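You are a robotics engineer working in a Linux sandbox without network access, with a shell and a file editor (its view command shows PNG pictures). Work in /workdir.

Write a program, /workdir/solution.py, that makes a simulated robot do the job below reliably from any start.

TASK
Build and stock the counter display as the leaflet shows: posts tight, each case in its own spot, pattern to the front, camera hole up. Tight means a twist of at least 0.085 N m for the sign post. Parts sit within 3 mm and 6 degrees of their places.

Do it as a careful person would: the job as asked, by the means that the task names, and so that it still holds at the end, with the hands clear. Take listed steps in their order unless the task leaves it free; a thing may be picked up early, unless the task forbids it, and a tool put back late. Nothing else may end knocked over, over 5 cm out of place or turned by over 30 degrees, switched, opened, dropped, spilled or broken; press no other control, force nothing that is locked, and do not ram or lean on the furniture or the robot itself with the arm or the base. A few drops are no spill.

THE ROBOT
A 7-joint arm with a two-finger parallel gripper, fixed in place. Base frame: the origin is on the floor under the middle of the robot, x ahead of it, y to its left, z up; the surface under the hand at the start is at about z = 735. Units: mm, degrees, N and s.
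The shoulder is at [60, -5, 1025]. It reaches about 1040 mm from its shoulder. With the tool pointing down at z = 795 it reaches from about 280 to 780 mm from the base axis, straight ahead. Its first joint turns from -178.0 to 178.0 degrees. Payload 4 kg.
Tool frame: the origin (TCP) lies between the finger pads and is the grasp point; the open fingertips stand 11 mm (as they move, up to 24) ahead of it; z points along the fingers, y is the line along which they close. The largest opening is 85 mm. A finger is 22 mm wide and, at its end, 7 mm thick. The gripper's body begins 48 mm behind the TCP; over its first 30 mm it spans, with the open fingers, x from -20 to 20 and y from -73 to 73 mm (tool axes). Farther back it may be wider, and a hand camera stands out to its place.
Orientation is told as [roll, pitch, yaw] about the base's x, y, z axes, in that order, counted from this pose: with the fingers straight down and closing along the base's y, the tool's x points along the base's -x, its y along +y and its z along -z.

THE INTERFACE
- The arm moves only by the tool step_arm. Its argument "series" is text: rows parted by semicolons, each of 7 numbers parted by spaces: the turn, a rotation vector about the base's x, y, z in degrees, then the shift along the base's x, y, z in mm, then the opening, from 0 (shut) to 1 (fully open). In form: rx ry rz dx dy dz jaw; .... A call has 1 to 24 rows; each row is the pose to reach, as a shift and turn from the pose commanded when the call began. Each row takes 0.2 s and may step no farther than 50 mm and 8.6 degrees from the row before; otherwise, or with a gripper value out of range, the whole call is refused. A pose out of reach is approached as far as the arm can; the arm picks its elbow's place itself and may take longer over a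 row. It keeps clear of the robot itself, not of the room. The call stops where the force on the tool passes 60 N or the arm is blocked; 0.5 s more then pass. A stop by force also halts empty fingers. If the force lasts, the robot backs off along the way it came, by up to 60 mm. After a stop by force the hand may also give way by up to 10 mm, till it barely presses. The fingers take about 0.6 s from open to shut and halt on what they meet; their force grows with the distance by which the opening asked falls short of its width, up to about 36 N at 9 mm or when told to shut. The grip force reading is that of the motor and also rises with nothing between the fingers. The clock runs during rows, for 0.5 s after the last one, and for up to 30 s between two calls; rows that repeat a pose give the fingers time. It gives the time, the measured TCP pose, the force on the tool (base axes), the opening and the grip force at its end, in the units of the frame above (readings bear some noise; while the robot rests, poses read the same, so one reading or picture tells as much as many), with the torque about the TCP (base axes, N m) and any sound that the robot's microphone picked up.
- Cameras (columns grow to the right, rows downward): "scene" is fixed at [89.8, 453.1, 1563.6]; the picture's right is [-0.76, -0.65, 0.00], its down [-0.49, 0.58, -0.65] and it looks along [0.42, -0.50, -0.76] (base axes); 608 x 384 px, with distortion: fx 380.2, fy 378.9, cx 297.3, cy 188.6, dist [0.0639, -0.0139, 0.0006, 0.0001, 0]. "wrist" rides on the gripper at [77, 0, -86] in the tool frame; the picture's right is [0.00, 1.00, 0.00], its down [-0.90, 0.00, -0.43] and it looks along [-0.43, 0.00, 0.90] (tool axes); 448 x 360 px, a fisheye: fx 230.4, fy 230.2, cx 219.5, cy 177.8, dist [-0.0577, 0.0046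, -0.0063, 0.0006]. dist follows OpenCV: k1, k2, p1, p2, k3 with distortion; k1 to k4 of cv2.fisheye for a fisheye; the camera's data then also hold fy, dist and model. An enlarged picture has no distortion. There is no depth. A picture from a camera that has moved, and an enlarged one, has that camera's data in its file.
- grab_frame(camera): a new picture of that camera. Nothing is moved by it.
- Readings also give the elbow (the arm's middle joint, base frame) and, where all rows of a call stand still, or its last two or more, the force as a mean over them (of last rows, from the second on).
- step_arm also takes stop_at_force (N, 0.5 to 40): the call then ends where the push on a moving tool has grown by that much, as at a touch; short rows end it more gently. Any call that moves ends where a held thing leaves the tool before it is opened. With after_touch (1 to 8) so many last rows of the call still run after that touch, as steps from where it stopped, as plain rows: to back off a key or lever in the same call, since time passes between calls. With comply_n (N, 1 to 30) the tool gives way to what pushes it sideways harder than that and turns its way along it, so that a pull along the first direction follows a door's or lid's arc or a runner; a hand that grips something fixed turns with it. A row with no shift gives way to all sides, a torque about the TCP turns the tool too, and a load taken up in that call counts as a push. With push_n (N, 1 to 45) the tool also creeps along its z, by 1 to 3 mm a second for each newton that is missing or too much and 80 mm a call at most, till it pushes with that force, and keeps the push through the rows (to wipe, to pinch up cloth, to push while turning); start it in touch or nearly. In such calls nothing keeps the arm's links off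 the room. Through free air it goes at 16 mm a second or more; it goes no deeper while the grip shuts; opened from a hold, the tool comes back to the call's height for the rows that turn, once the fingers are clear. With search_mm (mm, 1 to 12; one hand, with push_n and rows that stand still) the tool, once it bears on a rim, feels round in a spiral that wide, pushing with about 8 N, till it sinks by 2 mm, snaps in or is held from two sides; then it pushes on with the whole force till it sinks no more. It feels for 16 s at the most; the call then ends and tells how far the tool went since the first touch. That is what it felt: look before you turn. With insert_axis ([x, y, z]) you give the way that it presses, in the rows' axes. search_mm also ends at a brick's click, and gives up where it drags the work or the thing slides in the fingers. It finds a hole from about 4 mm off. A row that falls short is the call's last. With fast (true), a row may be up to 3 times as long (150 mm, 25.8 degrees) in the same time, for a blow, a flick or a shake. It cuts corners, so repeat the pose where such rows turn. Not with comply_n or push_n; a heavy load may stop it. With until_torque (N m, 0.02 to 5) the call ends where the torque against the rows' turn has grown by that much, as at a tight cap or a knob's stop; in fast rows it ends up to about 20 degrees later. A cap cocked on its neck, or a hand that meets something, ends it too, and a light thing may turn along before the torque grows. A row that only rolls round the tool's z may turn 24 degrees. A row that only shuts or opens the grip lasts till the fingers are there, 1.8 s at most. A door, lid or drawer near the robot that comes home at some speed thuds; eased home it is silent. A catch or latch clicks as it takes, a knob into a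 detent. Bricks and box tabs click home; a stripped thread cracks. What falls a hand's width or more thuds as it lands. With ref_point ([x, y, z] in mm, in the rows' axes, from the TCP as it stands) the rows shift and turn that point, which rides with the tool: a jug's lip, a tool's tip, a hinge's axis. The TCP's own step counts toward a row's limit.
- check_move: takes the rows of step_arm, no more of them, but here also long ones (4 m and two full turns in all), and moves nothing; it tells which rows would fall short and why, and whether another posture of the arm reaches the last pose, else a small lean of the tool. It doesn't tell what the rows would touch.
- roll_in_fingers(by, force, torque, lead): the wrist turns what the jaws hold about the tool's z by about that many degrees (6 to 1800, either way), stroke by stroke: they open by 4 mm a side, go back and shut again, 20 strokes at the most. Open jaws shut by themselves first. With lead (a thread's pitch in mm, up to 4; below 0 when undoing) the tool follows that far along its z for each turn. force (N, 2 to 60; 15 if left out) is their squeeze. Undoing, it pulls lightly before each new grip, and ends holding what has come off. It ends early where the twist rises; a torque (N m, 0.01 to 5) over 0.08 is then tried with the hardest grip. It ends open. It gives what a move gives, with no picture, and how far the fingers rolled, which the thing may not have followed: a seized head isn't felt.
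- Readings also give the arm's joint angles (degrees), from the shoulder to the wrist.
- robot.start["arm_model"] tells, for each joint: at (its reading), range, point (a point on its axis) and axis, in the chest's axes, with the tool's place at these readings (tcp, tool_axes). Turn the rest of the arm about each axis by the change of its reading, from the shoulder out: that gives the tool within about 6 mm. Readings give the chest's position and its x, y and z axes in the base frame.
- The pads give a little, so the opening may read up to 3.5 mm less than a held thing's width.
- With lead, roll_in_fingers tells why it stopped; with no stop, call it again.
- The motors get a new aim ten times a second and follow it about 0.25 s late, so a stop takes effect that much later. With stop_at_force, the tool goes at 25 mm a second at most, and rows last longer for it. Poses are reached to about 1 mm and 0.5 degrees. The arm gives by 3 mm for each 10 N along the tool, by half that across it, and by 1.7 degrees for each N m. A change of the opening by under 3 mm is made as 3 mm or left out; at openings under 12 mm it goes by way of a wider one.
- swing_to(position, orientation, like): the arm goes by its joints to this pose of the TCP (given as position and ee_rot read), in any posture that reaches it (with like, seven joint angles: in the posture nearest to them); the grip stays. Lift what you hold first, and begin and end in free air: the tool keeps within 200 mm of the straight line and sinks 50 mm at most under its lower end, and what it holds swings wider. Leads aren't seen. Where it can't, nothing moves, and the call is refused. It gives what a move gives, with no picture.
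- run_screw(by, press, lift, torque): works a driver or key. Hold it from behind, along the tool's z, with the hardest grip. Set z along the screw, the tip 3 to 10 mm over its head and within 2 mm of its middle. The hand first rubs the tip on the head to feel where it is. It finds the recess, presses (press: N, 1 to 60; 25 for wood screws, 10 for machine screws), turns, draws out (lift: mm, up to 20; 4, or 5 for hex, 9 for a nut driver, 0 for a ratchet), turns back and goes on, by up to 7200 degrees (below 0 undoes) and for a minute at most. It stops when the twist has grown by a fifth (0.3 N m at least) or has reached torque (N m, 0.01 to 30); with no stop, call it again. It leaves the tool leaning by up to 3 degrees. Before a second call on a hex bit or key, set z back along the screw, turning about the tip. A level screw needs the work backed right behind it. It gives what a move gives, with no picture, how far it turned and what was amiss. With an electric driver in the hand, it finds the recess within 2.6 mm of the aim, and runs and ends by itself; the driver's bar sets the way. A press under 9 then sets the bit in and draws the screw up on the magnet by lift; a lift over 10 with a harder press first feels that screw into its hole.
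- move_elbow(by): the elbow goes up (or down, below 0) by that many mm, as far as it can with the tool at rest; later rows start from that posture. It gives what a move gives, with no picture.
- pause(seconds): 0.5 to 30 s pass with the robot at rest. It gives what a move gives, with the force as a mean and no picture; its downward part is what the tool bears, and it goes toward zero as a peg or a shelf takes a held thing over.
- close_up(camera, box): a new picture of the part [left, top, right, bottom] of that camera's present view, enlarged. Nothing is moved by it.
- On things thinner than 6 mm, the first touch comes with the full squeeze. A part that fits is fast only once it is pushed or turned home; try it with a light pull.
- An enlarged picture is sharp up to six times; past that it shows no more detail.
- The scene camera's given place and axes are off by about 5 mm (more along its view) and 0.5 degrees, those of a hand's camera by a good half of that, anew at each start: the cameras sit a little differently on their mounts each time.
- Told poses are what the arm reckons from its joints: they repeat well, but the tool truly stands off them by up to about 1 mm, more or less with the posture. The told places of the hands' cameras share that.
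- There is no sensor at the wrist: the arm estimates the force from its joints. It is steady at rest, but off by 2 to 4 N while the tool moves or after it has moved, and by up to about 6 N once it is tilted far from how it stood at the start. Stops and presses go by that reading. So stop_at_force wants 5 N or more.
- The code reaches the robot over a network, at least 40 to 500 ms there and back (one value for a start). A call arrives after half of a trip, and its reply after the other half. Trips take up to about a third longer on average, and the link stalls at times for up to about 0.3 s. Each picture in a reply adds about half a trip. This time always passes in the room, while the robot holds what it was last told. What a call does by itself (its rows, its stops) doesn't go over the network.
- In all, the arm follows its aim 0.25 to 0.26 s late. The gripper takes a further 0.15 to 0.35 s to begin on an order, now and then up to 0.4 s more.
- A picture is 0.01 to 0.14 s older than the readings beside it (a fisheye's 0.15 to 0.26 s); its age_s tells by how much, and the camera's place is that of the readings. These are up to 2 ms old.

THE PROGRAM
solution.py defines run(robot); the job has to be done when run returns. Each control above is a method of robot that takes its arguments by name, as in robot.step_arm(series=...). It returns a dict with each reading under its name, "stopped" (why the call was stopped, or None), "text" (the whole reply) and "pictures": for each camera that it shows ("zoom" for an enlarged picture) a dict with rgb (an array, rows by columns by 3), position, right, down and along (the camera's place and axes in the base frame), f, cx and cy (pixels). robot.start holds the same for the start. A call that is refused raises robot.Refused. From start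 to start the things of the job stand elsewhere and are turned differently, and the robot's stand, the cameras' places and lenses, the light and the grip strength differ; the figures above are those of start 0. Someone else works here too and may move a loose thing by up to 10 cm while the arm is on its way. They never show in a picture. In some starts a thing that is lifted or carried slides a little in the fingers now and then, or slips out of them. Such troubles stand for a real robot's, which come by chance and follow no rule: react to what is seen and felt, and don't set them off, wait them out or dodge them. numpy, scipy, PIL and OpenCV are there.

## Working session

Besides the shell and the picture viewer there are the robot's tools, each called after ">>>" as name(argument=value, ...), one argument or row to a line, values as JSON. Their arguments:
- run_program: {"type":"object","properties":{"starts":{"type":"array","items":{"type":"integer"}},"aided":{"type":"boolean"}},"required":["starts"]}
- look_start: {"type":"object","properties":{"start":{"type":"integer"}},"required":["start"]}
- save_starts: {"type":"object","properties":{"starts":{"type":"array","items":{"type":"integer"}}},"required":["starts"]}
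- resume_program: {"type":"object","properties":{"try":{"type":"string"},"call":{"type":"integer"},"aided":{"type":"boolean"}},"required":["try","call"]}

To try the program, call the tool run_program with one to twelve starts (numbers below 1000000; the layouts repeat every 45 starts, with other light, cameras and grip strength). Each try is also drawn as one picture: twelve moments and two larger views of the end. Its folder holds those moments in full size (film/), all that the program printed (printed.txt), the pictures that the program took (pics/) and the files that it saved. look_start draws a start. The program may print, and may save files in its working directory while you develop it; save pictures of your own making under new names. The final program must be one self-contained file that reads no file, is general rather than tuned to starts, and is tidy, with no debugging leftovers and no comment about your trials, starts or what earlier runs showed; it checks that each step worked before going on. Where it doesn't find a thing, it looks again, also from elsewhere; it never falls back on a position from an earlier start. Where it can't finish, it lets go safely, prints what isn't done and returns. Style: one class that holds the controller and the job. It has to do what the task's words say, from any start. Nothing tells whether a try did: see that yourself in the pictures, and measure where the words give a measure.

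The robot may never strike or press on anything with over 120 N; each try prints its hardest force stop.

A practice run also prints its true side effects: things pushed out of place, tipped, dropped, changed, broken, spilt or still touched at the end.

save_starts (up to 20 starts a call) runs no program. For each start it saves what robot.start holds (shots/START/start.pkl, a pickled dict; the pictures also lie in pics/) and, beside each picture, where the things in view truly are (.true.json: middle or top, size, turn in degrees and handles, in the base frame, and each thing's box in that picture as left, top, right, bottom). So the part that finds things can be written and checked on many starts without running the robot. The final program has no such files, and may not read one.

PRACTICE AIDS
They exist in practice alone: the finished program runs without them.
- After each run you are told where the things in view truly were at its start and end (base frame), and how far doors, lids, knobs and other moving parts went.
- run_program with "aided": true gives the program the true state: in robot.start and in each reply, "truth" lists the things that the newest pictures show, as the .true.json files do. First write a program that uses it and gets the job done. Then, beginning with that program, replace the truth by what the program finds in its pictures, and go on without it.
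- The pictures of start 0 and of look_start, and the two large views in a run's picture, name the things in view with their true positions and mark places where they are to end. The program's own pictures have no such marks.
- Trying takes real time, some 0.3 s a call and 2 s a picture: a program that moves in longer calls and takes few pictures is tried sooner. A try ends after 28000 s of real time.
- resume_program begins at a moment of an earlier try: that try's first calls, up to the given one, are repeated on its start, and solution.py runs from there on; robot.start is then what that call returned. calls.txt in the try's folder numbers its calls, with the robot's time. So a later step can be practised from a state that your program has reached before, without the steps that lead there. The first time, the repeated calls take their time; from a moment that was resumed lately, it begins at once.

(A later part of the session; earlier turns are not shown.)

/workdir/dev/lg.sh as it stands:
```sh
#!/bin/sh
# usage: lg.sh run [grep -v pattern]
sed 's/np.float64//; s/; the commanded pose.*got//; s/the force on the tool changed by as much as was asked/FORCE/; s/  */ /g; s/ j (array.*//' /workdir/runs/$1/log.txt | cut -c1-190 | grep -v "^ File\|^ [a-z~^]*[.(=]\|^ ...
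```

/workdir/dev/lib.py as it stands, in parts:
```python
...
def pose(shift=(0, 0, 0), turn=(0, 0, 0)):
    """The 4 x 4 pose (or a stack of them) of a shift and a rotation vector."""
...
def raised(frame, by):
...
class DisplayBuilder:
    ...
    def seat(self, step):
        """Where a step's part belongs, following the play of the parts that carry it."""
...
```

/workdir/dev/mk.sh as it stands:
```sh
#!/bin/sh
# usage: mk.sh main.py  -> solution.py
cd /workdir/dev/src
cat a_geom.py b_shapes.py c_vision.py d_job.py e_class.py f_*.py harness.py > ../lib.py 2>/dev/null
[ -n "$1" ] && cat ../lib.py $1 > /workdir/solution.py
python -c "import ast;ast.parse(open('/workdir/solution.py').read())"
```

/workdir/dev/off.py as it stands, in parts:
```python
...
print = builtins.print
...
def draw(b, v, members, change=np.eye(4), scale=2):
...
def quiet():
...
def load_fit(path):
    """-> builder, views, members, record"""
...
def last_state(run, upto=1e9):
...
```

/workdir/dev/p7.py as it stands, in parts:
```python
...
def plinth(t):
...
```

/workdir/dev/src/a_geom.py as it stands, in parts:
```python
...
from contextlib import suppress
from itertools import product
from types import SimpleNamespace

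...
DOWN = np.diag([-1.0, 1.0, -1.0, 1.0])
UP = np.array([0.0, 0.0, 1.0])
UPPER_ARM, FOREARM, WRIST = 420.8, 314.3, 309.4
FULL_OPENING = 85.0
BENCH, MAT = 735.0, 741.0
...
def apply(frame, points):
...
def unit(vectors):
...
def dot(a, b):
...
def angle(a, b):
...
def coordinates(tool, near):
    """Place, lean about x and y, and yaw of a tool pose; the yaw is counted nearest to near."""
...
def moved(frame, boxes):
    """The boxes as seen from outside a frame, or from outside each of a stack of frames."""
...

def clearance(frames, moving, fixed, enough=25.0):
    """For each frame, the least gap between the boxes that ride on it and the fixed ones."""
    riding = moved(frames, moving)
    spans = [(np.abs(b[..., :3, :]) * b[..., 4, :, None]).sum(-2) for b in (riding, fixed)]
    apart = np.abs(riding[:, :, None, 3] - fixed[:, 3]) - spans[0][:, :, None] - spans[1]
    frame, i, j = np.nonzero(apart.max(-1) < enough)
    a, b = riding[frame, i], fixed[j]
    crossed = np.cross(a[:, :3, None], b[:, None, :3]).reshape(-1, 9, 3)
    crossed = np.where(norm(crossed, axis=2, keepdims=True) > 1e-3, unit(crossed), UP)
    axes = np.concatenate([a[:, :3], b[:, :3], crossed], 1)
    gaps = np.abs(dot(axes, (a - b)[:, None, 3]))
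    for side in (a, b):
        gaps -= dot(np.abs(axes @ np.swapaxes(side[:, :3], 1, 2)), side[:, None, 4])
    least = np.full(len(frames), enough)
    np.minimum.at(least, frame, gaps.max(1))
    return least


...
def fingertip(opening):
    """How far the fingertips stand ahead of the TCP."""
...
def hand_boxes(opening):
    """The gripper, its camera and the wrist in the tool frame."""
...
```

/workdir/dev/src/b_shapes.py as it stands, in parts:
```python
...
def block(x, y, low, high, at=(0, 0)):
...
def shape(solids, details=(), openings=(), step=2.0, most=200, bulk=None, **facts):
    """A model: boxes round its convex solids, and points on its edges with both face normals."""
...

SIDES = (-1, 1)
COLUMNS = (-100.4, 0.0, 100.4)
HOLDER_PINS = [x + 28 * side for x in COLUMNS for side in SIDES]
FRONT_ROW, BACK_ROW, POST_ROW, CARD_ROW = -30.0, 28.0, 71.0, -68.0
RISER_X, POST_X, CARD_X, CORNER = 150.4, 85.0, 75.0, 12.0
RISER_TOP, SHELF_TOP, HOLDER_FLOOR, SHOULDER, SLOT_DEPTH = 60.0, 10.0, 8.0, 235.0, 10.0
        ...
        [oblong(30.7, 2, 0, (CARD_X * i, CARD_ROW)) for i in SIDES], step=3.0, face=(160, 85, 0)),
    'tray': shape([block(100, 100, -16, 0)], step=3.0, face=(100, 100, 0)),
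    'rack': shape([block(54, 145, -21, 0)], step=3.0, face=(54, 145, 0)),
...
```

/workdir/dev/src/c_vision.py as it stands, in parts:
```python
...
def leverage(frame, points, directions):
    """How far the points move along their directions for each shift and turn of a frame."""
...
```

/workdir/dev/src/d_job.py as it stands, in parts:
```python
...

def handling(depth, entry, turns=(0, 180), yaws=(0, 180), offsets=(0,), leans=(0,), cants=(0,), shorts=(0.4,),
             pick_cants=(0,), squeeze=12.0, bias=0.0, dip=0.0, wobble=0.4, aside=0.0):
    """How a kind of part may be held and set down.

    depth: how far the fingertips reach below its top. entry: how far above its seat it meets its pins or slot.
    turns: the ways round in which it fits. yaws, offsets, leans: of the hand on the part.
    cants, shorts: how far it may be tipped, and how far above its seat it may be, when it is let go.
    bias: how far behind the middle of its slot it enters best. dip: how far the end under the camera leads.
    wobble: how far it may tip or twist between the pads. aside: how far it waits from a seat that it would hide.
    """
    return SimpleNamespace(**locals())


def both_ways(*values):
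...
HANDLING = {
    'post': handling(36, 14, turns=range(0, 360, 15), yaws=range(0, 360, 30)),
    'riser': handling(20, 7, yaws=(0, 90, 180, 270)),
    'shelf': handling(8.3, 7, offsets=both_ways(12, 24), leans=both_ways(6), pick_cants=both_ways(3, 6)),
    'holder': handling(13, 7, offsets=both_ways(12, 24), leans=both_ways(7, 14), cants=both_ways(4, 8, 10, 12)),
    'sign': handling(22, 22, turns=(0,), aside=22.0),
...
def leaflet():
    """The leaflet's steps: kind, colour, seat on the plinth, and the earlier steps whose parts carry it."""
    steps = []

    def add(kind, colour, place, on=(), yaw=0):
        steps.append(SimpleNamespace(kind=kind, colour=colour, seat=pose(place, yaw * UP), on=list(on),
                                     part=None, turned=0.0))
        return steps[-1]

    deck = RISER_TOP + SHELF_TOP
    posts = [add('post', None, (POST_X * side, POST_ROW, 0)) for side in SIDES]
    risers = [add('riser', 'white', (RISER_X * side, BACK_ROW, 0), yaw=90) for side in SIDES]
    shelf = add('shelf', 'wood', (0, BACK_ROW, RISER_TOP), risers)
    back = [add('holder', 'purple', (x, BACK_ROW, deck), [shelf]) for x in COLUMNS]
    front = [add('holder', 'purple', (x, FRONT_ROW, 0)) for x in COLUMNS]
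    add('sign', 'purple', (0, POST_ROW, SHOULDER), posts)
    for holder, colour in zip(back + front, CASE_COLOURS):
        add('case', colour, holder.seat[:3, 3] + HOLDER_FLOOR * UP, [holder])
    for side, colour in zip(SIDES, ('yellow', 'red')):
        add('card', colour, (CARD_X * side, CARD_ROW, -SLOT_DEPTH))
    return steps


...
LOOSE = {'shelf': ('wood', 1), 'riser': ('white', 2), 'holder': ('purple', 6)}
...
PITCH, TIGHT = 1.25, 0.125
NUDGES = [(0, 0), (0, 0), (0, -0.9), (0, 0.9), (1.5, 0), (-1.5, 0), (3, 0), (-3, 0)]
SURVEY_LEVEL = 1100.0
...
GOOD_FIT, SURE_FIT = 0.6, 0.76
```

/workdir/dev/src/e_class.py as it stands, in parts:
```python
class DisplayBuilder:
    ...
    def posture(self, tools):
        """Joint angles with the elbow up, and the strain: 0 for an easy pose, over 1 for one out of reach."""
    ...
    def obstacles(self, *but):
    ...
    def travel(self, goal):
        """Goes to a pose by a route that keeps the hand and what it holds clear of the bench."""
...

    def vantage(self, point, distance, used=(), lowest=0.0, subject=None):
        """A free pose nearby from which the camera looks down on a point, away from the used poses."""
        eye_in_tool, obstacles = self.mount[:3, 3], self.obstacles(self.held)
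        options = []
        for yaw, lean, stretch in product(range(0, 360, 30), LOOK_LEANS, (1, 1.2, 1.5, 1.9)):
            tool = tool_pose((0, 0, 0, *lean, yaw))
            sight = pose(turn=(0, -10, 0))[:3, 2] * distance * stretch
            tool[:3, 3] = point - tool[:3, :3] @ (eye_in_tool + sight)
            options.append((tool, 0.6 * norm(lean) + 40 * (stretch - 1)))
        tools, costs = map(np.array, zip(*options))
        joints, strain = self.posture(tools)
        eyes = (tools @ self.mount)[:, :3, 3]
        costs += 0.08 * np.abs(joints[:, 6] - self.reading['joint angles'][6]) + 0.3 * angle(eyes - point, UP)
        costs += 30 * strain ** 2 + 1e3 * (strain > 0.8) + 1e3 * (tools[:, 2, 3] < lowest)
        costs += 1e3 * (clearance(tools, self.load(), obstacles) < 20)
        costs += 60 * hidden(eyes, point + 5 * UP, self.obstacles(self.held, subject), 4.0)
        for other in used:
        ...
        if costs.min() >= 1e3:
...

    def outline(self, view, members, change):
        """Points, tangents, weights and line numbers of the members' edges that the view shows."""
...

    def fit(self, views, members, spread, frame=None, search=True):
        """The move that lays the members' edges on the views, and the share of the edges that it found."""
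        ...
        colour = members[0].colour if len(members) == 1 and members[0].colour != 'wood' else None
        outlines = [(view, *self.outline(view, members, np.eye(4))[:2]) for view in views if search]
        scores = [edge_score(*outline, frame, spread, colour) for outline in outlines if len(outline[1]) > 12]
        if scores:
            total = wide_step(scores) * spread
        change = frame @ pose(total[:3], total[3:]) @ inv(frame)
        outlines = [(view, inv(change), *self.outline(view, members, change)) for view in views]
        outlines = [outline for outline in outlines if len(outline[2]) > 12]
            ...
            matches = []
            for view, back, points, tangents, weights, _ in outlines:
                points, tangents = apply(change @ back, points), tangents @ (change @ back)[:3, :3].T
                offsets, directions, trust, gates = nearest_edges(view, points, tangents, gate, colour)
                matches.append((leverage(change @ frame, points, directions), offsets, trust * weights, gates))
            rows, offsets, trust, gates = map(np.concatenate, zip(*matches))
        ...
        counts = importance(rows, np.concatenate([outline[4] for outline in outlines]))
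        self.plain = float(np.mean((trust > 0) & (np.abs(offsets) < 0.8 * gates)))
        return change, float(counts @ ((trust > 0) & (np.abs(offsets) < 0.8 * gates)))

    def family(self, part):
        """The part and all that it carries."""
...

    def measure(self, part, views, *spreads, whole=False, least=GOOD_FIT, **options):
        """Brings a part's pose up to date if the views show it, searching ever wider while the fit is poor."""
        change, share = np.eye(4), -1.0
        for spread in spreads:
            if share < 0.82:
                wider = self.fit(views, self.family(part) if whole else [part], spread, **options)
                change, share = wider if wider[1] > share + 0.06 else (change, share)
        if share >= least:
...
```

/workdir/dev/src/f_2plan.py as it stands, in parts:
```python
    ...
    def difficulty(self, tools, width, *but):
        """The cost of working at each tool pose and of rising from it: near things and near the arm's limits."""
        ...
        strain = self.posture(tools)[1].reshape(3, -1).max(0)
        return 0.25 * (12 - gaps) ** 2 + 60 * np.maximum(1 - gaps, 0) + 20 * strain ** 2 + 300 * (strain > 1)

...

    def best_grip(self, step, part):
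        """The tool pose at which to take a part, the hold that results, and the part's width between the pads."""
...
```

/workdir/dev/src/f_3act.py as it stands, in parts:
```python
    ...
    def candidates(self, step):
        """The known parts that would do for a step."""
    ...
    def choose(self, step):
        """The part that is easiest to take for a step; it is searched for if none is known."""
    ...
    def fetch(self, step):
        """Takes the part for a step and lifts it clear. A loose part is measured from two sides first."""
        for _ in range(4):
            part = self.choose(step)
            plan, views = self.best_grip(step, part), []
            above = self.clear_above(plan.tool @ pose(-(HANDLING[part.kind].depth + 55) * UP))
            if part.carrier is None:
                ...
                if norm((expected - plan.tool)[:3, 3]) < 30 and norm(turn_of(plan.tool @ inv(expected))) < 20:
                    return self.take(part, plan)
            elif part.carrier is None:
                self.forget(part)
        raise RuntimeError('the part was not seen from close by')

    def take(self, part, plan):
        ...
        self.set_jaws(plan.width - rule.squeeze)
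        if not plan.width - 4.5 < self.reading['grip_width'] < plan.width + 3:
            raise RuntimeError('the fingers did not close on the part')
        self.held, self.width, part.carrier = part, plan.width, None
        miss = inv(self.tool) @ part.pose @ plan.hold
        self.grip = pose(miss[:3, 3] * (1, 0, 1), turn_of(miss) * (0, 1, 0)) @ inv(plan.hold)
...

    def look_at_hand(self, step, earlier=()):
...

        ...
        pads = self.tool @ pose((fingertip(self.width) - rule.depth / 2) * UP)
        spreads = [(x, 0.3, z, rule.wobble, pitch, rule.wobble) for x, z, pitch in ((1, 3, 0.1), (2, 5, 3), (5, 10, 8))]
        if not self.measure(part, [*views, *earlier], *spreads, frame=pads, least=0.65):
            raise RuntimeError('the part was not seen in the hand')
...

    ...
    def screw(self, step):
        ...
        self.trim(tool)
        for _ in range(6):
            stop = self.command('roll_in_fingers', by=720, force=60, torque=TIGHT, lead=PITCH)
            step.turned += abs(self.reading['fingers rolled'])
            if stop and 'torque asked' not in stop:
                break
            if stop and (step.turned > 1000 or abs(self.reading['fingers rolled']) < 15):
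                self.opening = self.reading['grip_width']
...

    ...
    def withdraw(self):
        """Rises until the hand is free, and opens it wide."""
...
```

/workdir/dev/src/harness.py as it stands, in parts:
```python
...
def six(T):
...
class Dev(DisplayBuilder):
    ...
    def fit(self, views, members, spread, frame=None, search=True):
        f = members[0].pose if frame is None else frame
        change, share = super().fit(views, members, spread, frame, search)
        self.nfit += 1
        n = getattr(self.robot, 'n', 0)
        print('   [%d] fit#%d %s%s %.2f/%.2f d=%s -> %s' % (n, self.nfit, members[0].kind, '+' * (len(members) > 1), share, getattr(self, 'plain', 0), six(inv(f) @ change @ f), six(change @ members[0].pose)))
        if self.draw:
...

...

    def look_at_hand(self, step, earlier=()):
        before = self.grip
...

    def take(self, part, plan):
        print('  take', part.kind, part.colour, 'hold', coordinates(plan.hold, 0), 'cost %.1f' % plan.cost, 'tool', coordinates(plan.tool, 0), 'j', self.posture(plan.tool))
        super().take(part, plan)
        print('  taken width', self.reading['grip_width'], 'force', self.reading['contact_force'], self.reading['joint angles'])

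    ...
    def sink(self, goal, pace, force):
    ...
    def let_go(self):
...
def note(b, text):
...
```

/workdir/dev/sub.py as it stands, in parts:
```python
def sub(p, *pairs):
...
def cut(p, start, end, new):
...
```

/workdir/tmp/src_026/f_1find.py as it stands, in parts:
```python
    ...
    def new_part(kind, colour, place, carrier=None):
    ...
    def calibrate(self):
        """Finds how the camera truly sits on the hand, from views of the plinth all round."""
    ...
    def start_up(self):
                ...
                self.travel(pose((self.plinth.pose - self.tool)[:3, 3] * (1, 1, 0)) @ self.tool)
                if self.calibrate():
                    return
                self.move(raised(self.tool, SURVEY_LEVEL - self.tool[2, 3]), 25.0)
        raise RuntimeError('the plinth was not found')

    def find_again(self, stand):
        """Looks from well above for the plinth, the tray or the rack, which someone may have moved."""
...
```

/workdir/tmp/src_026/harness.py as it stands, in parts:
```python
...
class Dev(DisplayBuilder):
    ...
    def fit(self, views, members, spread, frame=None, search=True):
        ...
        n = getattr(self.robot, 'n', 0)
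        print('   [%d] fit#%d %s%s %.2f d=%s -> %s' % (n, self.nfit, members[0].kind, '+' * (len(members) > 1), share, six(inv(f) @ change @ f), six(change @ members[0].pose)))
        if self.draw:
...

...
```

```bash
cd /workdir/dev; for r in 023_start14 025_start1 026_start3 028_start3 028_start4; do echo "## $r"; ./lg.sh $r | awk '/=== step 18/,0' | grep -v "plinth+\|tray+\|FORCE\|NOTE\|taken\|===\|inspected" | sed 's/->.*//; s/cost.*//; s/end \[.*grip/grip/; s/\] \[.*/]/; s/ F .*//' | tr -d '\n' | sed 's/ take/\ntake/g' | cut -c1-700; echo; done; ls /workdir/runs/028_start2/ov | grep "^75[34]"
```

```text
## 023_start14
 [588] fit#222 card 0.98 d=[-1. 1.6 -1.74 -0.23 0.06 -0.1 ] 
take card yellow hold [-0. -7.16 51.84 22. -0. 90. ]  sank, left -0.2 [601] fit#223 card 1.00 d=[-0.68 0.31 -0.56 -0.5 -0.85 0.11]  lined up card grip [ 0.31 -7.59 51.08 21.15 -0.51 90.02] sank, left -0.3 let go at [-74.97 -67.98 -8.79 -0.24 -0.23 0.07] [609] fit#225 card 0.98 d=[-0.35 -0.35 0.28 -0.16 0.07 0.23]  [613] fit#227 card 1.00 d=[-0.81 1.1 -2.12 -0.38 0.11 -0. ] 
take card red hold [-0. -7.16 51.84 22. -0. 90. ]  sank, left -0.7 [628] fit#228 card 1.00 d=[-0.42 0.61 -1.36 -0.24 -1. -0.13]  lined up card grip [ 0.61 -7.07 50.42 21. -0.24 89.82] sank, left 0.2 let go at [ 74.77 -67.73 -8.31 0.2 0.17 0.23] [638] fit#230 card 0.99 d=[-0.13 -0.01 -0.23 0.06 0.02 0.05] 

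## 025_start1
 [852] fit#577 card 0.99 d=[-0.62 0.29 -0.35 -1.03 -0.05 0.09] 
take card yellow hold [-0. -5.59 51.49 17. -0. 90. ]  sank, left -0.2 [868] fit#578 card 1.00 d=[-0.85 0.21 -0.95 -0.13 -1.2 -0.09]  lined up card grip [ 0.19 -5.93 50.42 15.8 -0.13 89.89] sank, left 0.5 let go at [-75.42 -67.33 -7.94 0.2 -0.17 -0.21] [876] fit#580 card 0.99 d=[ 0.11 0.54 -1.2 3.21 0.08 0.17]  [879] fit#582 holder 0.00 d=[ 0. -0. 0. 0. 0. -0.]  [879] fit#583 holder 0.00 d=[-0. 0. 0. 0. 0. 0.]  [879] fit#584 holder 0.49 d=[ 4.22 -4.39 0.88 0.99 0.59 4.04]  [879] fit#585 holder 0.00 d=[0. 0. 0. 0. 0. 0.]  [879] fit#586 holder 0.00 d=[0. 0. 0. 0. 0. 0.]  [880] fit#587 card 0.99 d=[ 0.4 -0.66 -0.28 0.15 0.06 0.36] 
take card red hold [ -0. -5.59 51.49 17. -0. -90. ]  sank, left 0.3 [895] fit#588 card 0.99 d=[-0.24 0.35 0.17 -0.49 -0.22 0.08]  lined up card grip [ -0.25 -5.45 51.71 17.22 0.5 -89.85] sank, left 7.6 [903] fit#590 card 0.99 d=[-0.06 0.18 0.49 -0.32 -0.3 0.12]  lined up card grip [ -0.36 -5.6 52.18 17.53 0.83 -89.68] sank, left -0.3 let go at [ 74.81 -68.86 -8.76 -0.11 -0.06 0.05] [913] fit#592 card 0.85 d=[-0.22 -1.29 -0.27 0.38 0. -0.26] 

## 026_start3
 [975] fit#361 card 0.99 d=[-0.4 0.45 -0.45 -0.6 0. 0.14] 
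take card yellow hold [-0. -5.59 51.49 17. -0. 90. ]  sank, left -0.6 [987] fit#362 card 0.88 d=[-1.1 0.06 0.96 -0.19 -0.02 0.07]  lined up card grip [ 0.03 -6.75 51.79 16.67 -0.19 90.04] sank, left 1.3 let go at [-75.45 -66.56 -7.16 0.13 0.19 -0.06] [999] fit#365 card 1.00 d=[-0.65 0.9 -0.26 3.33 -0. -0.02]  [1003] fit#367 card 0.99 d=[-0.53 0.24 -0.29 -0.75 -0.01 0.06] 
take card red hold [-0. -5.59 51.49 17. -0. 90. ]  sank, left -0.6 [1017] fit#368 card 0.94 d=[-1.19 -0.07 0.96 0.23 -0.03 -0.17]  lined up card grip [-0.03 -7.14 51.81 16.99 0.24 89.87] sank, left 0.3 let go at [ 75.12 -66.75 -8.14 0.3 0.1 0.23] [1026] fit#371 card 0.98 d=[-0.15 0.04 -0.12 2.42 0. -0.02] 

## 028_start3
 [744] fit#330 card 0.99/0.99 d=[-0.53 0.23 -0.1 -0.58 0.01 0.11] 
take card yellow hold [-0. -5.59 51.49 17. -0. 90. ]  sank, left 0.4 [755] fit#331 card 1.00/1.00 d=[-0.92 0.11 -0.15 0.25 -0.01 -0.49]  lined up card grip [ 0.15 -5.69 51.84 16.84 0.25 89.55] [758] fit#333 card 0.99/0.99 d=[-0.24 0.13 0.19 -0.01 -0.01 -0.18]  sank, left 0.5 let go at [-75.22 -66.72 -7.99 0.28 0.07 0.01] [769] fit#336 card 0.97/0.98 d=[-0.58 0.33 -0.09 3.85 -0. -0.02]  [773] fit#338 card 0.99/0.99 d=[-0.48 0.34 -0.02 -0.4 -0.01 0.01] 
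take card red hold [-0. -5.59 51.49 17. -0. 90. ]  sank, left -0.2 [787] fit#339 card 0.95/0.97 d=[-0.56 0.24 0.38 -0.03 -0.01 -0.29]  lined up card grip [ 0.23 -6.39 51.85 16.77 -0.03 89.71] [790] fit#341 card 0.94/0.96 d=[-0.11 0.33 0.04 -0.13 -0. -0.17]  sank, left 6.9 [799] fit#343 card 1.00/1.00 d=[-0.3 -0.03 0.34 0.04 -0.01 0.01]  lined up card grip [ 0.5 -6.89 52.1 16.76 -0.12 89.53] [802] fit#345 card 0.99/0.99 d=[ 0.01 0.02 -0.22 -0.02 -0.01 0. ]  sank, left 0.2 let go at [ 74.74 -67.41 -8.33 0.05 -0.01 0.02] [813] fit#348 card 0.99/0.99 d=[-0.72 0.15 -0.11 2.32 -0. -0.19] 

## 028_start4
 [716] fit#356 card 1.00/1.00 d=[-0.44 0.47 -0.31 -0.8 0.02 0.05] 
take card yellow hold [-0. -5.59 51.49 17. -0. 90. ]  sank, left -0.3 [730] fit#357 card 1.00/1.00 d=[-1.13 0.12 -0.58 -0.14 -0.02 -0.01]  lined up card grip [ 0.09 -6.76 50.45 17.27 -0.14 89.97] [733] fit#359 card 0.77/0.75 d=[ 0.23 -0.02 -0.02 -0.01 0. -0.01]  [733] fit#360 card 0.66/0.62 d=[ 0.47 -0.02 0.49 -0.04 -0.29 0.05]  [733] fit#361 card 0.70/0.66 d=[ 1.09 -0.02 -0.06 -0.04 -1.88 -0.01]  sank, left 0.7 let go at [-75.25 -67.22 -7.78 -0.07 0.13 0.05] [747] fit#364 card 0.88/0.89 d=[-0.7 0.17 -0.1 3.25 -0. -0.02]  [750] fit#366 card 0.98/0.98 d=[-0.32 0.39 -0.01 -0.63 0. 0.06] 
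take card red hold [-0. -5.59 51.49 17. -0. 90. ]  sank, left 0.1 [760] fit#367 card 0.95/0.96 d=[-0.81 0.27 -0.08 -0.13 -0.01 -0.19]  lined up card grip [ 0.24 -6.46 51.54 16.81 -0.13 89.79] [763] fit#369 card 0.96/0.96 d=[ 0.06 0.04 -0.14 -0.07 -0.01 -0.07]  sank, left 0.4 let go at [ 74.73 -67.64 -8.12 0.1 -0.28 -0.17] [776] fit#372 card 1.00/1.00 d=[-0.44 0.16 -0.06 0.91 0. -0.05] 

753_309_card0.jpg
753_309_card1.jpg
754_310_plinth0.jpg
754_310_plinth1.jpg
```

```bash
cd /workdir/dev; python ../tmp/mont.py /workdir/tmp/m.png 2 0.75 /workdir/runs/028_start2/ov/753_309_card0.jpg /workdir/runs/028_start2/ov/754_310_plinth1.jpg /workdir/runs/028_start2/ov/722_301_card0.jpg /workdir/runs/028_start2/ov/754_310_plinth0.jpg
```

```text
(no output)
```

View /workdir/tmp/m.png

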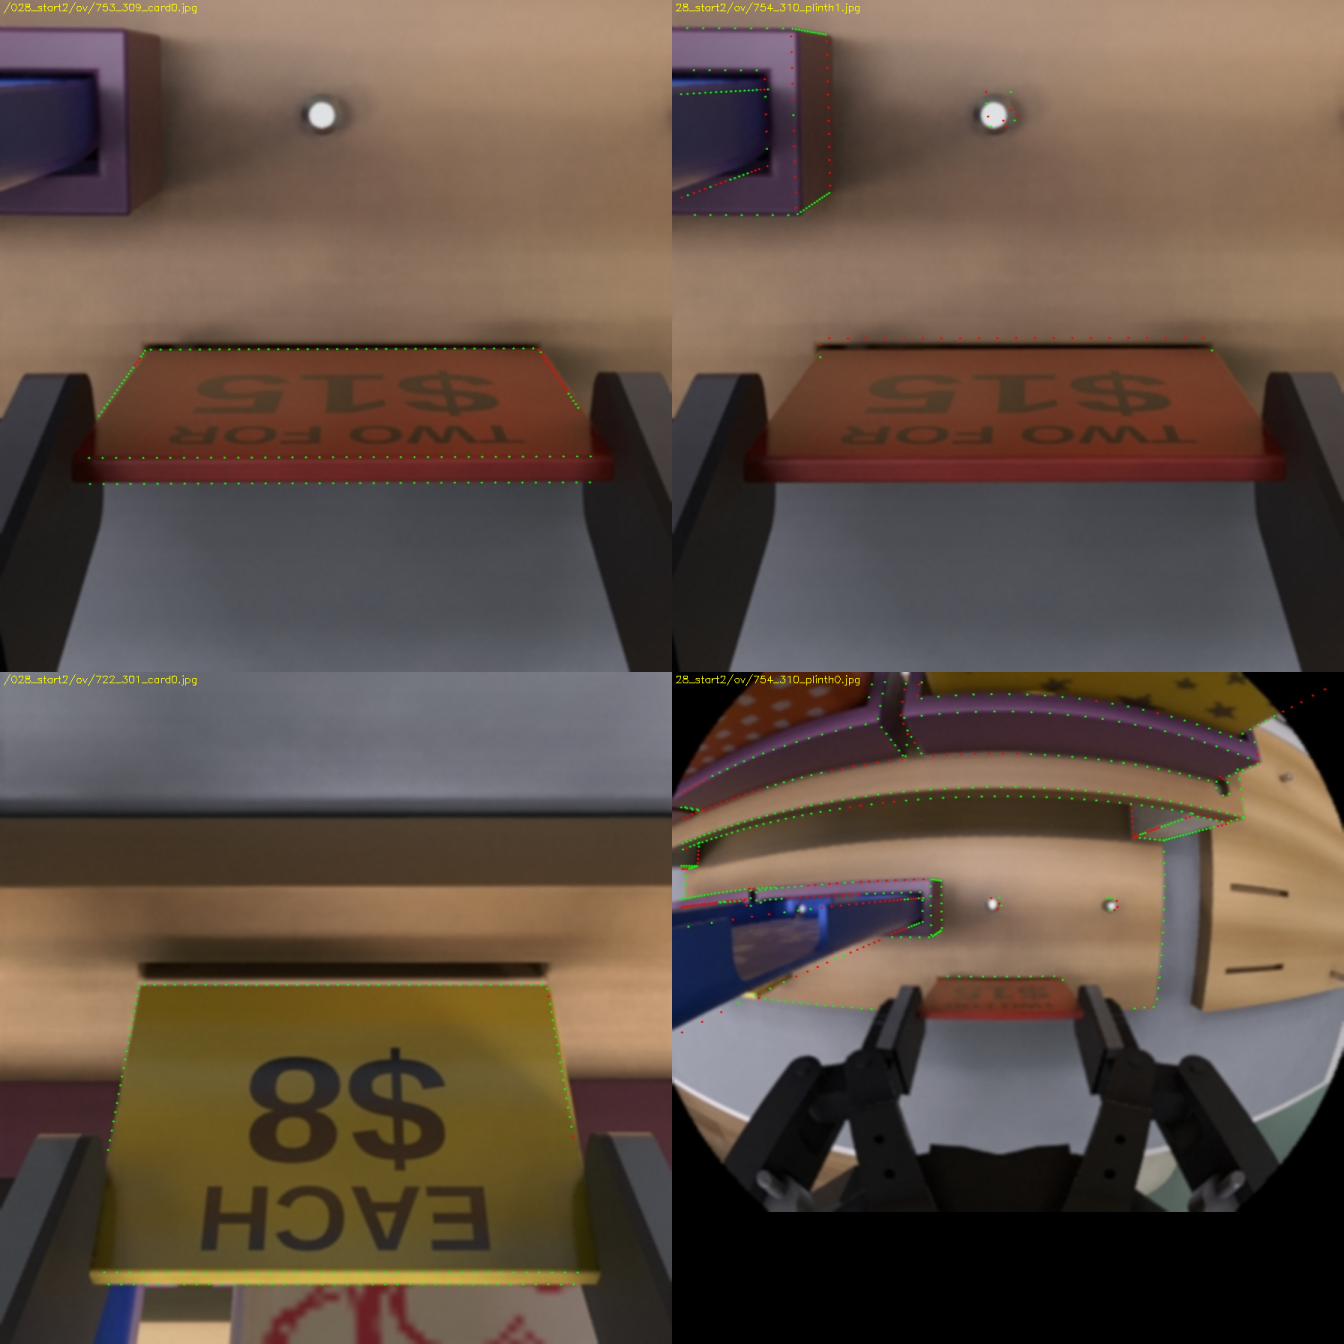

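```bash
cd /workdir/dev; cat > t8.py <<'E'
from off import *
import time
quiet()
ims=[]
for f in ('045_93_post','048_96_post','054_102_post'):
    b, views, members, d = load_fit(f'/workdir/runs/028_start1/fits/{f}.pkl')
    fr=d['frame']; p0=members[0].pose.copy()
    for drop in (0,10,20):
      for spread in ((5,0.3,10,2,8,0.4),(3,0.3,6,2.5,4,0.4)):
        members[0].pose=raised(p0,-drop)
        t=time.time(); ch,sh=b.fit(views,members,spread,fr)
        members[0].pose=ch@members[0].pose
        ch2,sh2=b.fit(views,members,np.array(spread)/2.5,fr)
        print(f,drop,spread,'%.2f %.2f'%(sh,sh2),six(inv(fr)@ch2@members[0].pose@inv(p0)@fr),'%.1fs'%(time.time()-t))
    ims.append(draw(b,views[0],members,ch2))
cv2.imwrite('/workdir/tmp/m.png',cv2.resize(np.hstack(ims[:2]),None,fx=.6,fy=.6))
E
python t8.py
```

```text
045_93_post 0 (5, 0.3, 10, 2, 8, 0.4) 0.77 0.67 [-2.64  0.38 25.14 -3.69 -6.94 -0.02] 0.2s
045_93_post 0 (3, 0.3, 6, 2.5, 4, 0.4) 0.75 0.65 [ 3.84  0.18 15.5  -3.66 -7.97 -0.  ] 0.1s
045_93_post 10 (5, 0.3, 10, 2, 8, 0.4) 0.99 0.96 [-3.26  0.9  26.58 -3.54 -6.86 -0.  ] 0.1s
045_93_post 10 (3, 0.3, 6, 2.5, 4, 0.4) 0.91 0.96 [-1.28  0.85 23.62 -3.52 -7.19  0.  ] 0.1s
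045_93_post 20 (5, 0.3, 10, 2, 8, 0.4) 0.98 0.96 [-2.57  1.01 25.67 -3.5  -6.99  0.  ] 0.1s
045_93_post 20 (3, 0.3, 6, 2.5, 4, 0.4) 0.98 0.97 [-2.2   1.02 25.18 -3.49 -7.06 -0.  ] 0.1s
048_96_post 0 (5, 0.3, 10, 2, 8, 0.4) 0.62 0.81 [-0.31  0.54 22.52 -3.55 -7.33  0.04] 0.1s
048_96_post 0 (3, 0.3, 6, 2.5, 4, 0.4) 0.65 0.74 [ 2.92  0.22 15.69 -3.6  -7.7   0.02] 0.1s
048_96_post 10 (5, 0.3, 10, 2, 8, 0.4) 0.97 0.97 [-2.98  0.86 26.29 -3.5  -6.87 -0.  ] 0.1s
048_96_post 10 (3, 0.3, 6, 2.5, 4, 0.4) 0.91 0.97 [-1.12  0.81 23.53 -3.49 -7.18 -0.  ] 0.1s
048_96_post 20 (5, 0.3, 10, 2, 8, 0.4) 0.98 0.96 [-2.27  0.98 25.36 -3.46 -7.    0.  ] 0.1s
048_96_post 20 (3, 0.3, 6, 2.5, 4, 0.4) 0.98 0.98 [-1.76  0.98 24.59 -3.45 -7.09 -0.  ] 0.1s
054_102_post 0 (5, 0.3, 10, 2, 8, 0.4) 0.68 0.67 [-2.98  0.42 25.4  -3.6  -6.95 -0.02] 0.1s
054_102_post 0 (3, 0.3, 6, 2.5, 4, 0.4) 0.60 0.76 [ 1.28  0.25 10.76 -3.5  -6.99  0.01] 0.1s
054_102_post 10 (5, 0.3, 10, 2, 8, 0.4) 0.95 0.97 [-3.5   0.94 26.71 -3.45 -6.85 -0.  ] 0.1s
054_102_post 10 (3, 0.3, 6, 2.5, 4, 0.4) 0.93 0.96 [-1.64  0.9  24.04 -3.45 -7.2   0.  ] 0.1s
054_102_post 20 (5, 0.3, 10, 2, 8, 0.4) 0.96 0.96 [-2.81  1.04 25.84 -3.42 -6.99  0.  ] 0.1s
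054_102_post 20 (3, 0.3, 6, 2.5, 4, 0.4) 0.95 0.96 [-2.54  1.04 25.47 -3.41 -7.04  0.  ] 0.1s
```

```bash
cd /workdir/runs; for d in 025_* 026_* 028_*; do awk -v d=$d '/^=== step/{s=$3" "$4} /NOTE slid/{print d, s, $0} /left the tool/&&/stopped:.*\[/{print d, s, "LEFT"}' $d/log.txt; done | sed 's/  */ /g' | cut -c1-100
```

```text
025_start1 3 riser NOTE slid [ 0.3 -1. -4.2 0.2 -0.4 0.1]
025_start1 5 holder NOTE slid [-1.9 0.9 5.6 0.1 0.7 0. ]
025_start1 6 holder LEFT
025_start3 7 holder NOTE slid [-0.7 -0.6 -2.9 0.1 -1. -0.1]
025_start4 7 holder NOTE slid [-2.2 0.2 2.7 0.1 0.8 0.2]
026_start1 5 holder NOTE slid [-1.3 0.7 5.5 0.3 1.4 -0. ]
026_start1 7 holder NOTE slid [-2.1 0.5 4.1 -0.2 0. -0.1]
026_start1 8 holder NOTE slid [-1.5 0.7 6.3 0.2 1.7 0. ]
026_start2 3 riser NOTE slid [ 0.1 0. -4. -0.2 0. -0. ]
026_start2 4 shelf LEFT
026_start2 4 shelf LEFT
026_start2 14 case NOTE slid [-4.9 0.2 -3.4 -0. 1.4 0.7]
026_start2 16 case NOTE slid [-1.2 -0.1 -4.2 0.6 -3.2 0.1]
026_start3 7 holder NOTE slid [-2.2 0.6 5.5 0.2 1.8 -0. ]
026_start3 8 holder NOTE slid [-1. 0.7 4.2 0.4 2.6 -0.1]
026_start3 10 holder NOTE slid [-0.9 0.8 3.9 0.2 2.4 0.2]
026_start3 15 case NOTE slid [-0.2 0.2 3.6 0. -0. -0.6]
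026_start4 7 holder NOTE slid [-3. 0.4 3.8 0.1 1.2 -0.1]
026_start4 11 sign NOTE slid [-0.1 0.1 -5.1 0.1 0. 0.1]
028_start2 11 sign NOTE slid [ 0.3 0.1 -8.4 -0. 0. -0.1]
028_start4 10 holder LEFT
028_start4 10 holder LEFT
```

```bash
cd /workdir/dev; cp -r src ../tmp/src_028; cat sub.py; cat > e1.py <<'E'
from sub import *
sub('a_geom.py', '''def clearance(frames''', '''def lowest(frames, boxes):
    """For each frame, the height of the lowest corner of the boxes that ride on it."""
    riding = moved(frames, boxes)
    return (riding[..., 3, 2] - dot(np.abs(riding[..., :3, 2]), riding[..., 4, :])).min(-1)


def clearance(frames''')
sub('b_shapes.py', '''    'tray': shape(''', '''    'slot': shape([block(30.7, 2, -SLOT_DEPTH, 0)], step=1.5),
    'tray': shape(''')
sub('d_job.py', '''def handling(depth, entry, turns''', '''def handling(depth, entry, shallower=(0,), turns''',
'''    depth: how far the fingertips reach below its top. entry''', '''    depth, shallower: how far the fingertips reach below its top, and how much less will do.
    entry''',
'''    'holder': handling(13, 7, offsets=both_ways(12, 24), leans=both_ways(7, 14), cants=both_ways(4, 8, 10, 12)),''',
'''    'holder': handling(20, 7, shallower=(0, 7), offsets=both_ways(12, 24), leans=both_ways(7, 14, 22),
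                       cants=both_ways(4, 8, 10, 12)),''',
'''    def add(kind, colour, place, on=(), yaw=0):
        steps.append(SimpleNamespace(kind=kind, colour=colour, seat=pose(place, yaw * UP), on=list(on),
                                     part=None, turned=0.0))
        return steps[-1]
''', '''    def entry(kind, colour, place, on=(), yaw=0):
        return SimpleNamespace(kind=kind, colour=colour, seat=pose(place, yaw * UP), on=list(on), part=None, turned=0.0)

    def add(*facts, **more):
        steps.append(entry(*facts, **more))
        return steps[-1]
''',
'''        add('card', colour, (CARD_X * side, CARD_ROW, -SLOT_DEPTH))''',
'''        slot = entry('slot', None, (CARD_X * side, CARD_ROW, 0))
        add('card', colour, slot.seat[:3, 3] - SLOT_DEPTH * UP, [slot])''',
'''NUDGES = [(0, 0), (0, 0), (0, -0.9), (0, 0.9), (1.5, 0), (-1.5, 0), (3, 0), (-3, 0)]''',
'''NUDGES = [(0, 0), (0, 0), (0, -0.9), (0, 0.9), (1.2, 0), (-1.2, 0), (0, -1.7), (0, 1.7), (2.5, 0), (-2.5, 0)]
PARKING = list(product(range(-240, 241, 60), (-140, -180)))
HARD = 150.0''')
sub('e_class.py', '''        self.plain = float(np.mean((trust > 0) & (np.abs(offsets) < 0.8 * gates)))
''', '',
'''    def fit(self, views, members, spread, frame=None, search=True):''', '''    def fit(self, views, members, spread, frame=None, search=True, drop=0.0):''',
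'''        outlines = [(view, *self.outline(view, members, np.eye(4))[:2]) for view in views if search]
''', '''        back = inv(frame) @ pose(-drop * UP)
        outlines = [(view, *self.outline(view, members, frame @ back)[:2]) for view in views if search]
''',
'''        change = frame @ pose(total[:3], total[3:]) @ inv(frame)
        outlines = [(view, inv(change), *self''', '''        change = frame @ pose(total[:3], total[3:]) @ back
        outlines = [(view, inv(change), *self''',
'''            for view, back, points, tangents, weights, _ in outlines:
                points, tangents = apply(change @ back, points), tangents @ (change @ back)[:3, :3].T''',
'''            for view, undo, points, tangents, weights, _ in outlines:
                points, tangents = apply(change @ undo, points), tangents @ (change @ undo)[:3, :3].T''',
'''leverage(change @ frame, points''', '''leverage(change @ inv(back), points''',
'''            change = frame @ pose(total[:3], total[3:]) @ inv(frame)
        counts''', '''            change = frame @ pose(total[:3], total[3:]) @ back
        counts''',
'''whole=False, least=GOOD_FIT, **options):''', '''whole=False, least=GOOD_FIT, drops=(0,), **options):''',
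'''        for spread in spreads:
            if share < 0.82:
                wider = self.fit(views, self.family(part) if whole else [part], spread, **options)
                change, share = wider if wider[1] > share + 0.06 else (change, share)''',
'''        for drop, spread in product(drops, spreads):
            if share < 0.82:
                wider = self.fit(views, self.family(part) if whole else [part], spread, drop=drop, **options)
                change, share = wider if wider[1] > share + 0.06 + drop / 250 else (change, share)''',
'''used=(), lowest=0.0, subject=None)''', '''used=(), level=0.0, subject=None)''', '''(tools[:, 2, 3] < lowest)''', '''(tools[:, 2, 3] < level)''')
sub('f_1find.py', '''                if self.calibrate():
                    return
''', '''                if self.calibrate():
                    for slot in (step.on[0] for step in self.steps if step.kind == 'card'):
                        slot.part = self.new_part('slot', None, self.plinth.pose @ slot.seat, self.plinth)
                        self.parts.append(slot.part)
                    return
''')
sub('harness.py', '''    def fit(self, views, members, spread, frame=None, search=True):''', '''    def fit(self, views, members, spread, frame=None, search=True, drop=0.0):''',
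'''super().fit(views, members, spread, frame, search)''', '''super().fit(views, members, spread, frame, search, drop)''',
'''%.2f/%.2f d=''', '''%.2f d=''', '''share, getattr(self, 'plain', 0), six''', '''share, six''')
E
python e1.py
```

```text
def sub(p, *pairs):
    p = '/workdir/dev/src/' + p
    s=open(p).read()
    for a,b in zip(pairs[::2],pairs[1::2]):
        assert s.count(a)==1,(p,a,s.count(a))
        s=s.replace(a,b)
    open(p,'w').write(s)

def cut(p, start, end, new):
    p='/workdir/dev/src/'+p; s=open(p).read(); i=s.index(start); j=s.index(end,i) if end else len(s)
    open(p,'w').write(s[:i]+new+s[j:])
```

```bash
cd /workdir/dev; cat > e2.py <<'E'
from sub import *
sub('a_geom.py', '''UP = np.array([0.0, 0.0, 1.0])
''', '''UP = np.array([0.0, 0.0, 1.0])
AXES = np.vstack([np.eye(3), -np.eye(3)])
''')
sub('b_shapes.py', '''SIDES = (-1, 1)
''', '''def resting(model, top):
    """The pose in which a model lies on the origin with one of its axes up."""
    frame = pose(turn=(np.cross(top, UP) if top[2] == 0 else AXES[0]) * angle(top, UP))
    corners = apply(frame, model.corners)
    return pose(-np.r_[corners.mean(0)[:2], corners[:, 2].min()]) @ frame


SIDES = (-1, 1)
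''')
cut('f_2plan.py', '    def best_grip(', None, '''    def best_parking(self, part, top, hold, width):
        """The cost of the best way to lay a part on the mat with one of its axes up, and the tool pose for it."""
        x, y, yaw = np.array([(*place, yaw) for place in PARKING for yaw in range(0, 360, 30)]).T
        places = self.plinth.pose @ pose(np.c_[x, y, 0 * x + MAT - self.deck], np.outer(yaw, UP))
        places = places @ resting(part.shape, top)
        costs = self.difficulty(places @ hold, width, part) + 1e3 * (lowest(places @ hold, hand_boxes(width)) < MAT)
        costs += 10 * (25 - clearance(places, part.shape.boxes, self.obstacles(part)[1:]))
        costs += 0.05 * norm((places - self.plinth.pose)[:, :2, 3], axis=1)
        return costs.min(), places[costs.argmin()] @ hold

    def reaching(self, part, holds, width):
        """The tool poses for some holds, raised to clear what the part lies on, and their costs."""
        tools, hand = part.pose @ holds, np.concatenate([hand_boxes(width), hand_boxes(width + 13)])
        lifts = np.maximum(lowest(part.pose, part.shape.boxes) + 1.7 - lowest(tools, hand), 0)
        tools = pose(np.outer(lifts, UP)) @ tools
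        costs = self.difficulty(tools, width + 4, part) + lifts + 1e3 * (lifts > 9)
        return tools, costs + 0.004 * np.abs(self.posture(tools)[0][:, 6] - self.reading['joint angles'][6])

    def direct_grips(self, step, part):
        """Ways to take a part straight to its seat, each with a function that tells the cost of the rest."""
        rule, face = HANDLING[part.kind], part.shape.face
        cants = np.array(rule.pick_cants, float)
        for yaw, offset, lean, less in product(rule.yaws, rule.offsets, rule.leans, rule.shallower):
            width = 2 * face[1 if yaw % 180 == 0 else 0]
            height = face[2] - rule.depth + less + 11 * abs(np.sin(np.radians(lean)))
            grasp = pose(height * UP, yaw * UP) @ DOWN @ pose((offset, 0, 0))
            wrist = pose(turn=(0, lean, 0)) @ pose(-fingertip(width) * UP)
            tools, costs = self.reaching(part, grasp @ pose(turn=np.outer(cants, AXES[0])) @ wrist, width)
            costs += 2.5 * np.abs(cants) + 0.08 * abs(offset) - 0.04 * offset + 0.2 * abs(lean) + 2 * less
            hold = inv(part.pose) @ tools[0]
            yield SimpleNamespace(cost=costs.min(), tool=tools[costs.argmin()], hold=hold, width=width, slack=3.0,
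                                  rest=partial(self.best_placing, step, part, hold, width), parks=False)

    def parking_grips(self, part):
        """Ways to move a part to a free spot on the mat, a quarter turn nearer to upright if it has fallen."""
        middle, half = part.shape.corners.mean(0), np.ptp(part.shape.corners, axis=0) / 2
        up = AXES[np.argmax(AXES @ part.pose[2, :3])]
        pairs = [(top, across) for top, across in product(AXES, AXES) if across @ up == 0 == across @ top
                 and abs(across) @ half < 30 and (top @ up == 0 or top[2] == up[2] == 1)]
        lean, cant = np.array(list(product(both_ways(10, 20, 30), both_ways(8, 16, 24, 32)))).T
        for top, across in [pair for pair in pairs if pair[0][2] == 1] or pairs:
            width, toward = 2 * abs(across) @ half, -unit(up + top)
            grasp = pose(middle + half * np.sign(up + top) + 16 * toward)
            grasp[:3, :3] = np.c_[np.cross(across, toward), across, toward]
            holds = grasp @ pose(turn=np.outer(lean, AXES[1])) @ pose(turn=np.outer(cant, AXES[0]))
            tools, costs = self.reaching(part, holds @ pose(-fingertip(width) * UP), width)
            for tool, cost, canted in zip(tools, HARD + costs + 0.2 * np.abs(lean) + np.abs(cant), np.abs(cant)):
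                hold = inv(part.pose) @ tool
                yield SimpleNamespace(cost=cost, tool=tool, hold=hold, width=width, slack=3 + canted / 3,
                                      rest=partial(self.best_parking, part, top, hold, width), parks=True)

    def best_grip(self, step, part):
        """The cheapest way to take a part: its cost, the tool pose, the hold and the width between the pads."""
        best = SimpleNamespace(cost=np.inf)
        for plans in (self.direct_grips(step, part), self.parking_grips(part) if part.kind in LOOSE else ()):
            for plan in sorted(plans, key=lambda plan: plan.cost) if best.cost > HARD else ():
                if plan.cost < best.cost:
                    cost, plan.end = plan.rest()
                    plan.cost += cost
                    best = plan if plan.cost < best.cost else best
        return best
''')
sub('a_geom.py', 'from itertools import product\n', 'from functools import partial\nfrom itertools import product\n')
sub('f_3act.py', '''        for _ in range(4):
            part = self.choose(step)
            plan, views = self.best_grip(step, part), []
''', '''        for _ in range(6):
            part = self.choose(step)
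            plan, views = self.best_grip(step, part), []
            if plan.cost > 3 * HARD:
                raise RuntimeError('the part cannot be gripped where it lies')
''',
'''                    return self.take(part, plan)
''', '''                    self.take(part, plan)
                    if not plan.parks:
                        return
                    self.park(plan.end @ inv(plan.hold))
''',
'''plan.width + 3:
            raise RuntimeError('the fingers did not close on the part')
        self.held, self.width, part.carrier = part, plan.width, None
''', '''plan.width + plan.slack:
            raise RuntimeError('the fingers did not close on the part')
        self.held, self.width, part.carrier = part, max(plan.width, self.reading['grip_width']), None
''',
'''    def look_at_hand(''', '''    def park(self, place):
        """Lays the held part down on the mat."""
        tool = place @ inv(self.grip)
        self.travel(raised(tool, 35))
        self.sink(raised(tool, -1), 1.5, 5)
        self.let_go()
        self.withdraw()

    def look_at_hand(''',
'''        spreads = [(x, 0.3, z, rule.wobble, pitch, rule.wobble) for x, z, pitch in ((1, 3, 0.1), (2, 5, 3), (5, 10, 8))]
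        if not self.measure(part, [*views, *earlier], *spreads, frame=pads, least=0.65):''',
'''        spreads = [(x, 0.3, z, max(rule.wobble, pitch / 4), pitch, rule.wobble)
                   for x, z, pitch in ((1, 3, 0.1), (2, 5, 3), (5, 10, 8))]
        drops = [drop for drop in (0, 12, 24) if drop < rule.depth]
        if not self.measure(part, [*views, *earlier], *spreads, frame=pads, least=0.65, drops=drops):''')
sub('harness.py', "'cost %.1f' % plan.cost,", "'cost %.1f' % plan.cost, 'parks' * plan.parks,",
"        super().take(part, plan)\n", "        if plan.parks or plan.cost > 80: note(self, 'cost %d' % plan.cost + ' parks' * plan.parks)\n        super().take(part, plan)\n")
E
python e2.py; ./mk.sh main_all.py; cat > t9.py <<'E'
from off import *
import time
quiet()
for upto in (130,180,240,300,360):
    b = last_state('028_start2',upto)
    step = next(s for s in b.steps if s.part is None)
    for part in b.candidates(step):
        t=time.time(); p=b.best_grip(step,part)
        print(step.kind, step.seat[:3,3], (inv(b.plinth.pose)@part.pose)[:2,3].round(), 'cost %.1f'%p.cost, p.parks, 'hold', coordinates(p.hold,0), six(inv(b.plinth.pose)@p.end@inv(p.hold)).round() if p.parks else six(p.end.end), '%.1fs'%(time.time()-t))
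part=b.candidates(step)[0]
for top in AXES:
    part.pose=b.plinth.pose@pose((-100,-150,-18),20*UP)@resting(part.shape,top)
    t=time.time(); p=b.best_grip(step,part)
    print(top,'cost %.1f'%p.cost, p.parks,'tool',coordinates(p.tool,0).round(), (coordinates(p.end,0).round(), (p.end@inv(p.hold))[2,:3].round()) if p.parks else '', '%.1fs'%(time.time()-t))
E
python t9.py
```

```text
riser [-150.4   28.     0. ] [ 192. -164.] cost 0.3 False hold [-0.    0.   61.84  0.   -0.   90.  ] [  0.    0.    0.4   0.    0.  180. ] 0.0s
riser [-150.4   28.     0. ] [ 331. -179.] cost 0.3 False hold [ 0.    0.   61.84  0.   -0.   90.  ] [  0.    0.    0.4   0.    0.  180. ] 0.0s
shelf [ 0. 28. 60.] [   1. -155.] cost 1.8 False hold [ -2.28   0.    24.57  -0.    -6.   180.  ] [0.  0.  0.4 0.  0.  0. ] 0.1s
holder [ 0. 28. 70.] [-238. -121.] cost 17.5 False hold [ 2.94  0.   31.31  0.    7.   -0.  ] [0.  0.  0.4 0.  0.  0. ] 0.5s
holder [ 0. 28. 70.] [-240. -170.] cost 16.4 False hold [-12.     0.    30.15   0.    -0.   180.  ] [  0.    0.    0.4   0.    0.  180. ] 0.5s
holder [ 0. 28. 70.] [-238.  -70.] cost 18.0 False hold [ 2.94 -0.   31.31  0.    7.   -0.  ] [0.  0.  0.4 0.  0.  0. ] 0.6s
holder [ 0. 28. 70.] [-241.  -21.] cost 17.2 False hold [ -2.94   0.    31.31  -0.    -7.   180.  ] [  0.    0.    0.4   0.    0.  180. ] 0.6s
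holder [ 0. 28. 70.] [ 16. 234.] cost 173.2 True hold [  -0.      6.66   33.23  -16.     -0.   -180.  ] [  -0. -140.  -17.    0.    0.   -0.] 1.0s
holder [100.4  28.   70. ] [-239. -120.] cost 13.4 False hold [-24.     0.    30.15  -0.    -0.    -0.  ] [  0.    0.    0.4   0.    0.  180. ] 0.5s
holder [100.4  28.   70. ] [-240.  -70.] cost 14.9 False hold [-24.     0.    30.15   0.    -0.    -0.  ] [  0.    0.    0.4   0.    0.  180. ] 0.6s
holder [100.4  28.   70. ] [-240.  -20.] cost 14.9 False hold [-24.     0.    30.15   0.    -0.    -0.  ] [  0.    0.    0.4   0.    0.  180. ] 0.5s
holder [100.4  28.   70. ] [ 16. 233.] cost 173.7 True hold [  -0.      6.66   33.23  -16.     -0.   -180.  ] [   0. -140.  -17.    0.   -0.   -0.] 1.0s
holder [  0. -30.   0.] [-239.  -70.] cost 46.4 False hold [ 0.    0.   37.15  0.   -0.   -0.  ] [  0.     0.43   2.89  -0.   -18.82 179.01] 0.8s
holder [  0. -30.   0.] [ 17. 233.] cost 173.2 True hold [  -0.      6.66   33.23  -16.     -0.   -180.  ] [   0. -140.  -17.    0.    0.   -0.] 1.3s
[1. 0. 0.] cost 67.3 False tool [238. 351. 818. -32. -69. -25.]  0.5s
[0. 1. 0.] cost 156.8 True tool [310. 318. 770.  19.  41. -25.] (array([328., 289., 842., -32., -32., -45.]), array([ 1., -0.,  0.])) 1.1s
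[0. 0. 1.] cost 45.9 False tool [262. 340. 778.  -0.  -0. -25.]  1.1s
[-1. -0. -0.] cost 62.0 False tool [286. 329. 821.  28.  62. -25.]  0.3s
[-0. -1. -0.] cost 156.8 True tool [310. 318. 770.  19.  41. -25.] (array([353., 265., 842.,  32.,  32., 135.]), array([ 1., -0.,  0.])) 1.1s
[-0. -0. -1.] cost 157.1 True tool [310. 318. 773.  19.  41. -25.] (array([358., 272., 842.,  11.,  44., 165.]), array([ 1., -0., -0.])) 1.9s
```

```bash
cd /workdir/dev; cat > e3.py <<'E'
from sub import *
sub('f_2plan.py', '''        return 0.25 * (12 - gaps) ** 2 + 60 * np.maximum(1 - gaps, 0) + 20 * strain ** 2 + 300 * (strain > 1)''',
'''        beyond = (strain > 1) | (angle(tools[:len(gaps), :3, 2], -UP) > 57)
        return 0.25 * (12 - gaps) ** 2 + 60 * np.maximum(1 - gaps, 0) + 20 * strain ** 2 + 500 * beyond''')
E
python e3.py; ./mk.sh main_all.py; python t9.py | tail -6
```

```text
[1. 0. 0.] cost 157.1 True tool [245. 348. 841. -19. -41. -25.] (array([378., 240., 773.,  32.,  32., -45.]), array([ 0., -0.,  1.])) 1.1s
[0. 1. 0.] cost 156.8 True tool [310. 318. 770.  19.  41. -25.] (array([328., 289., 842., -32., -32., -45.]), array([ 1., -0.,  0.])) 1.1s
[0. 0. 1.] cost 45.9 False tool [262. 340. 778.  -0.  -0. -25.]  1.1s
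[-1. -0. -0.] cost 157.4 True tool [279. 333. 841.  19.  41. 155.] (array([378., 240., 773.,  32.,  32., -45.]), array([-0.,  0.,  1.])) 1.2s
[-0. -1. -0.] cost 156.8 True tool [310. 318. 770.  19.  41. -25.] (array([353., 265., 842.,  32.,  32., 135.]), array([ 1., -0.,  0.])) 1.1s
[-0. -0. -1.] cost 157.1 True tool [310. 318. 773.  19.  41. -25.] (array([358., 272., 842.,  11.,  44., 165.]), array([ 1., -0., -0.])) 1.8s
```

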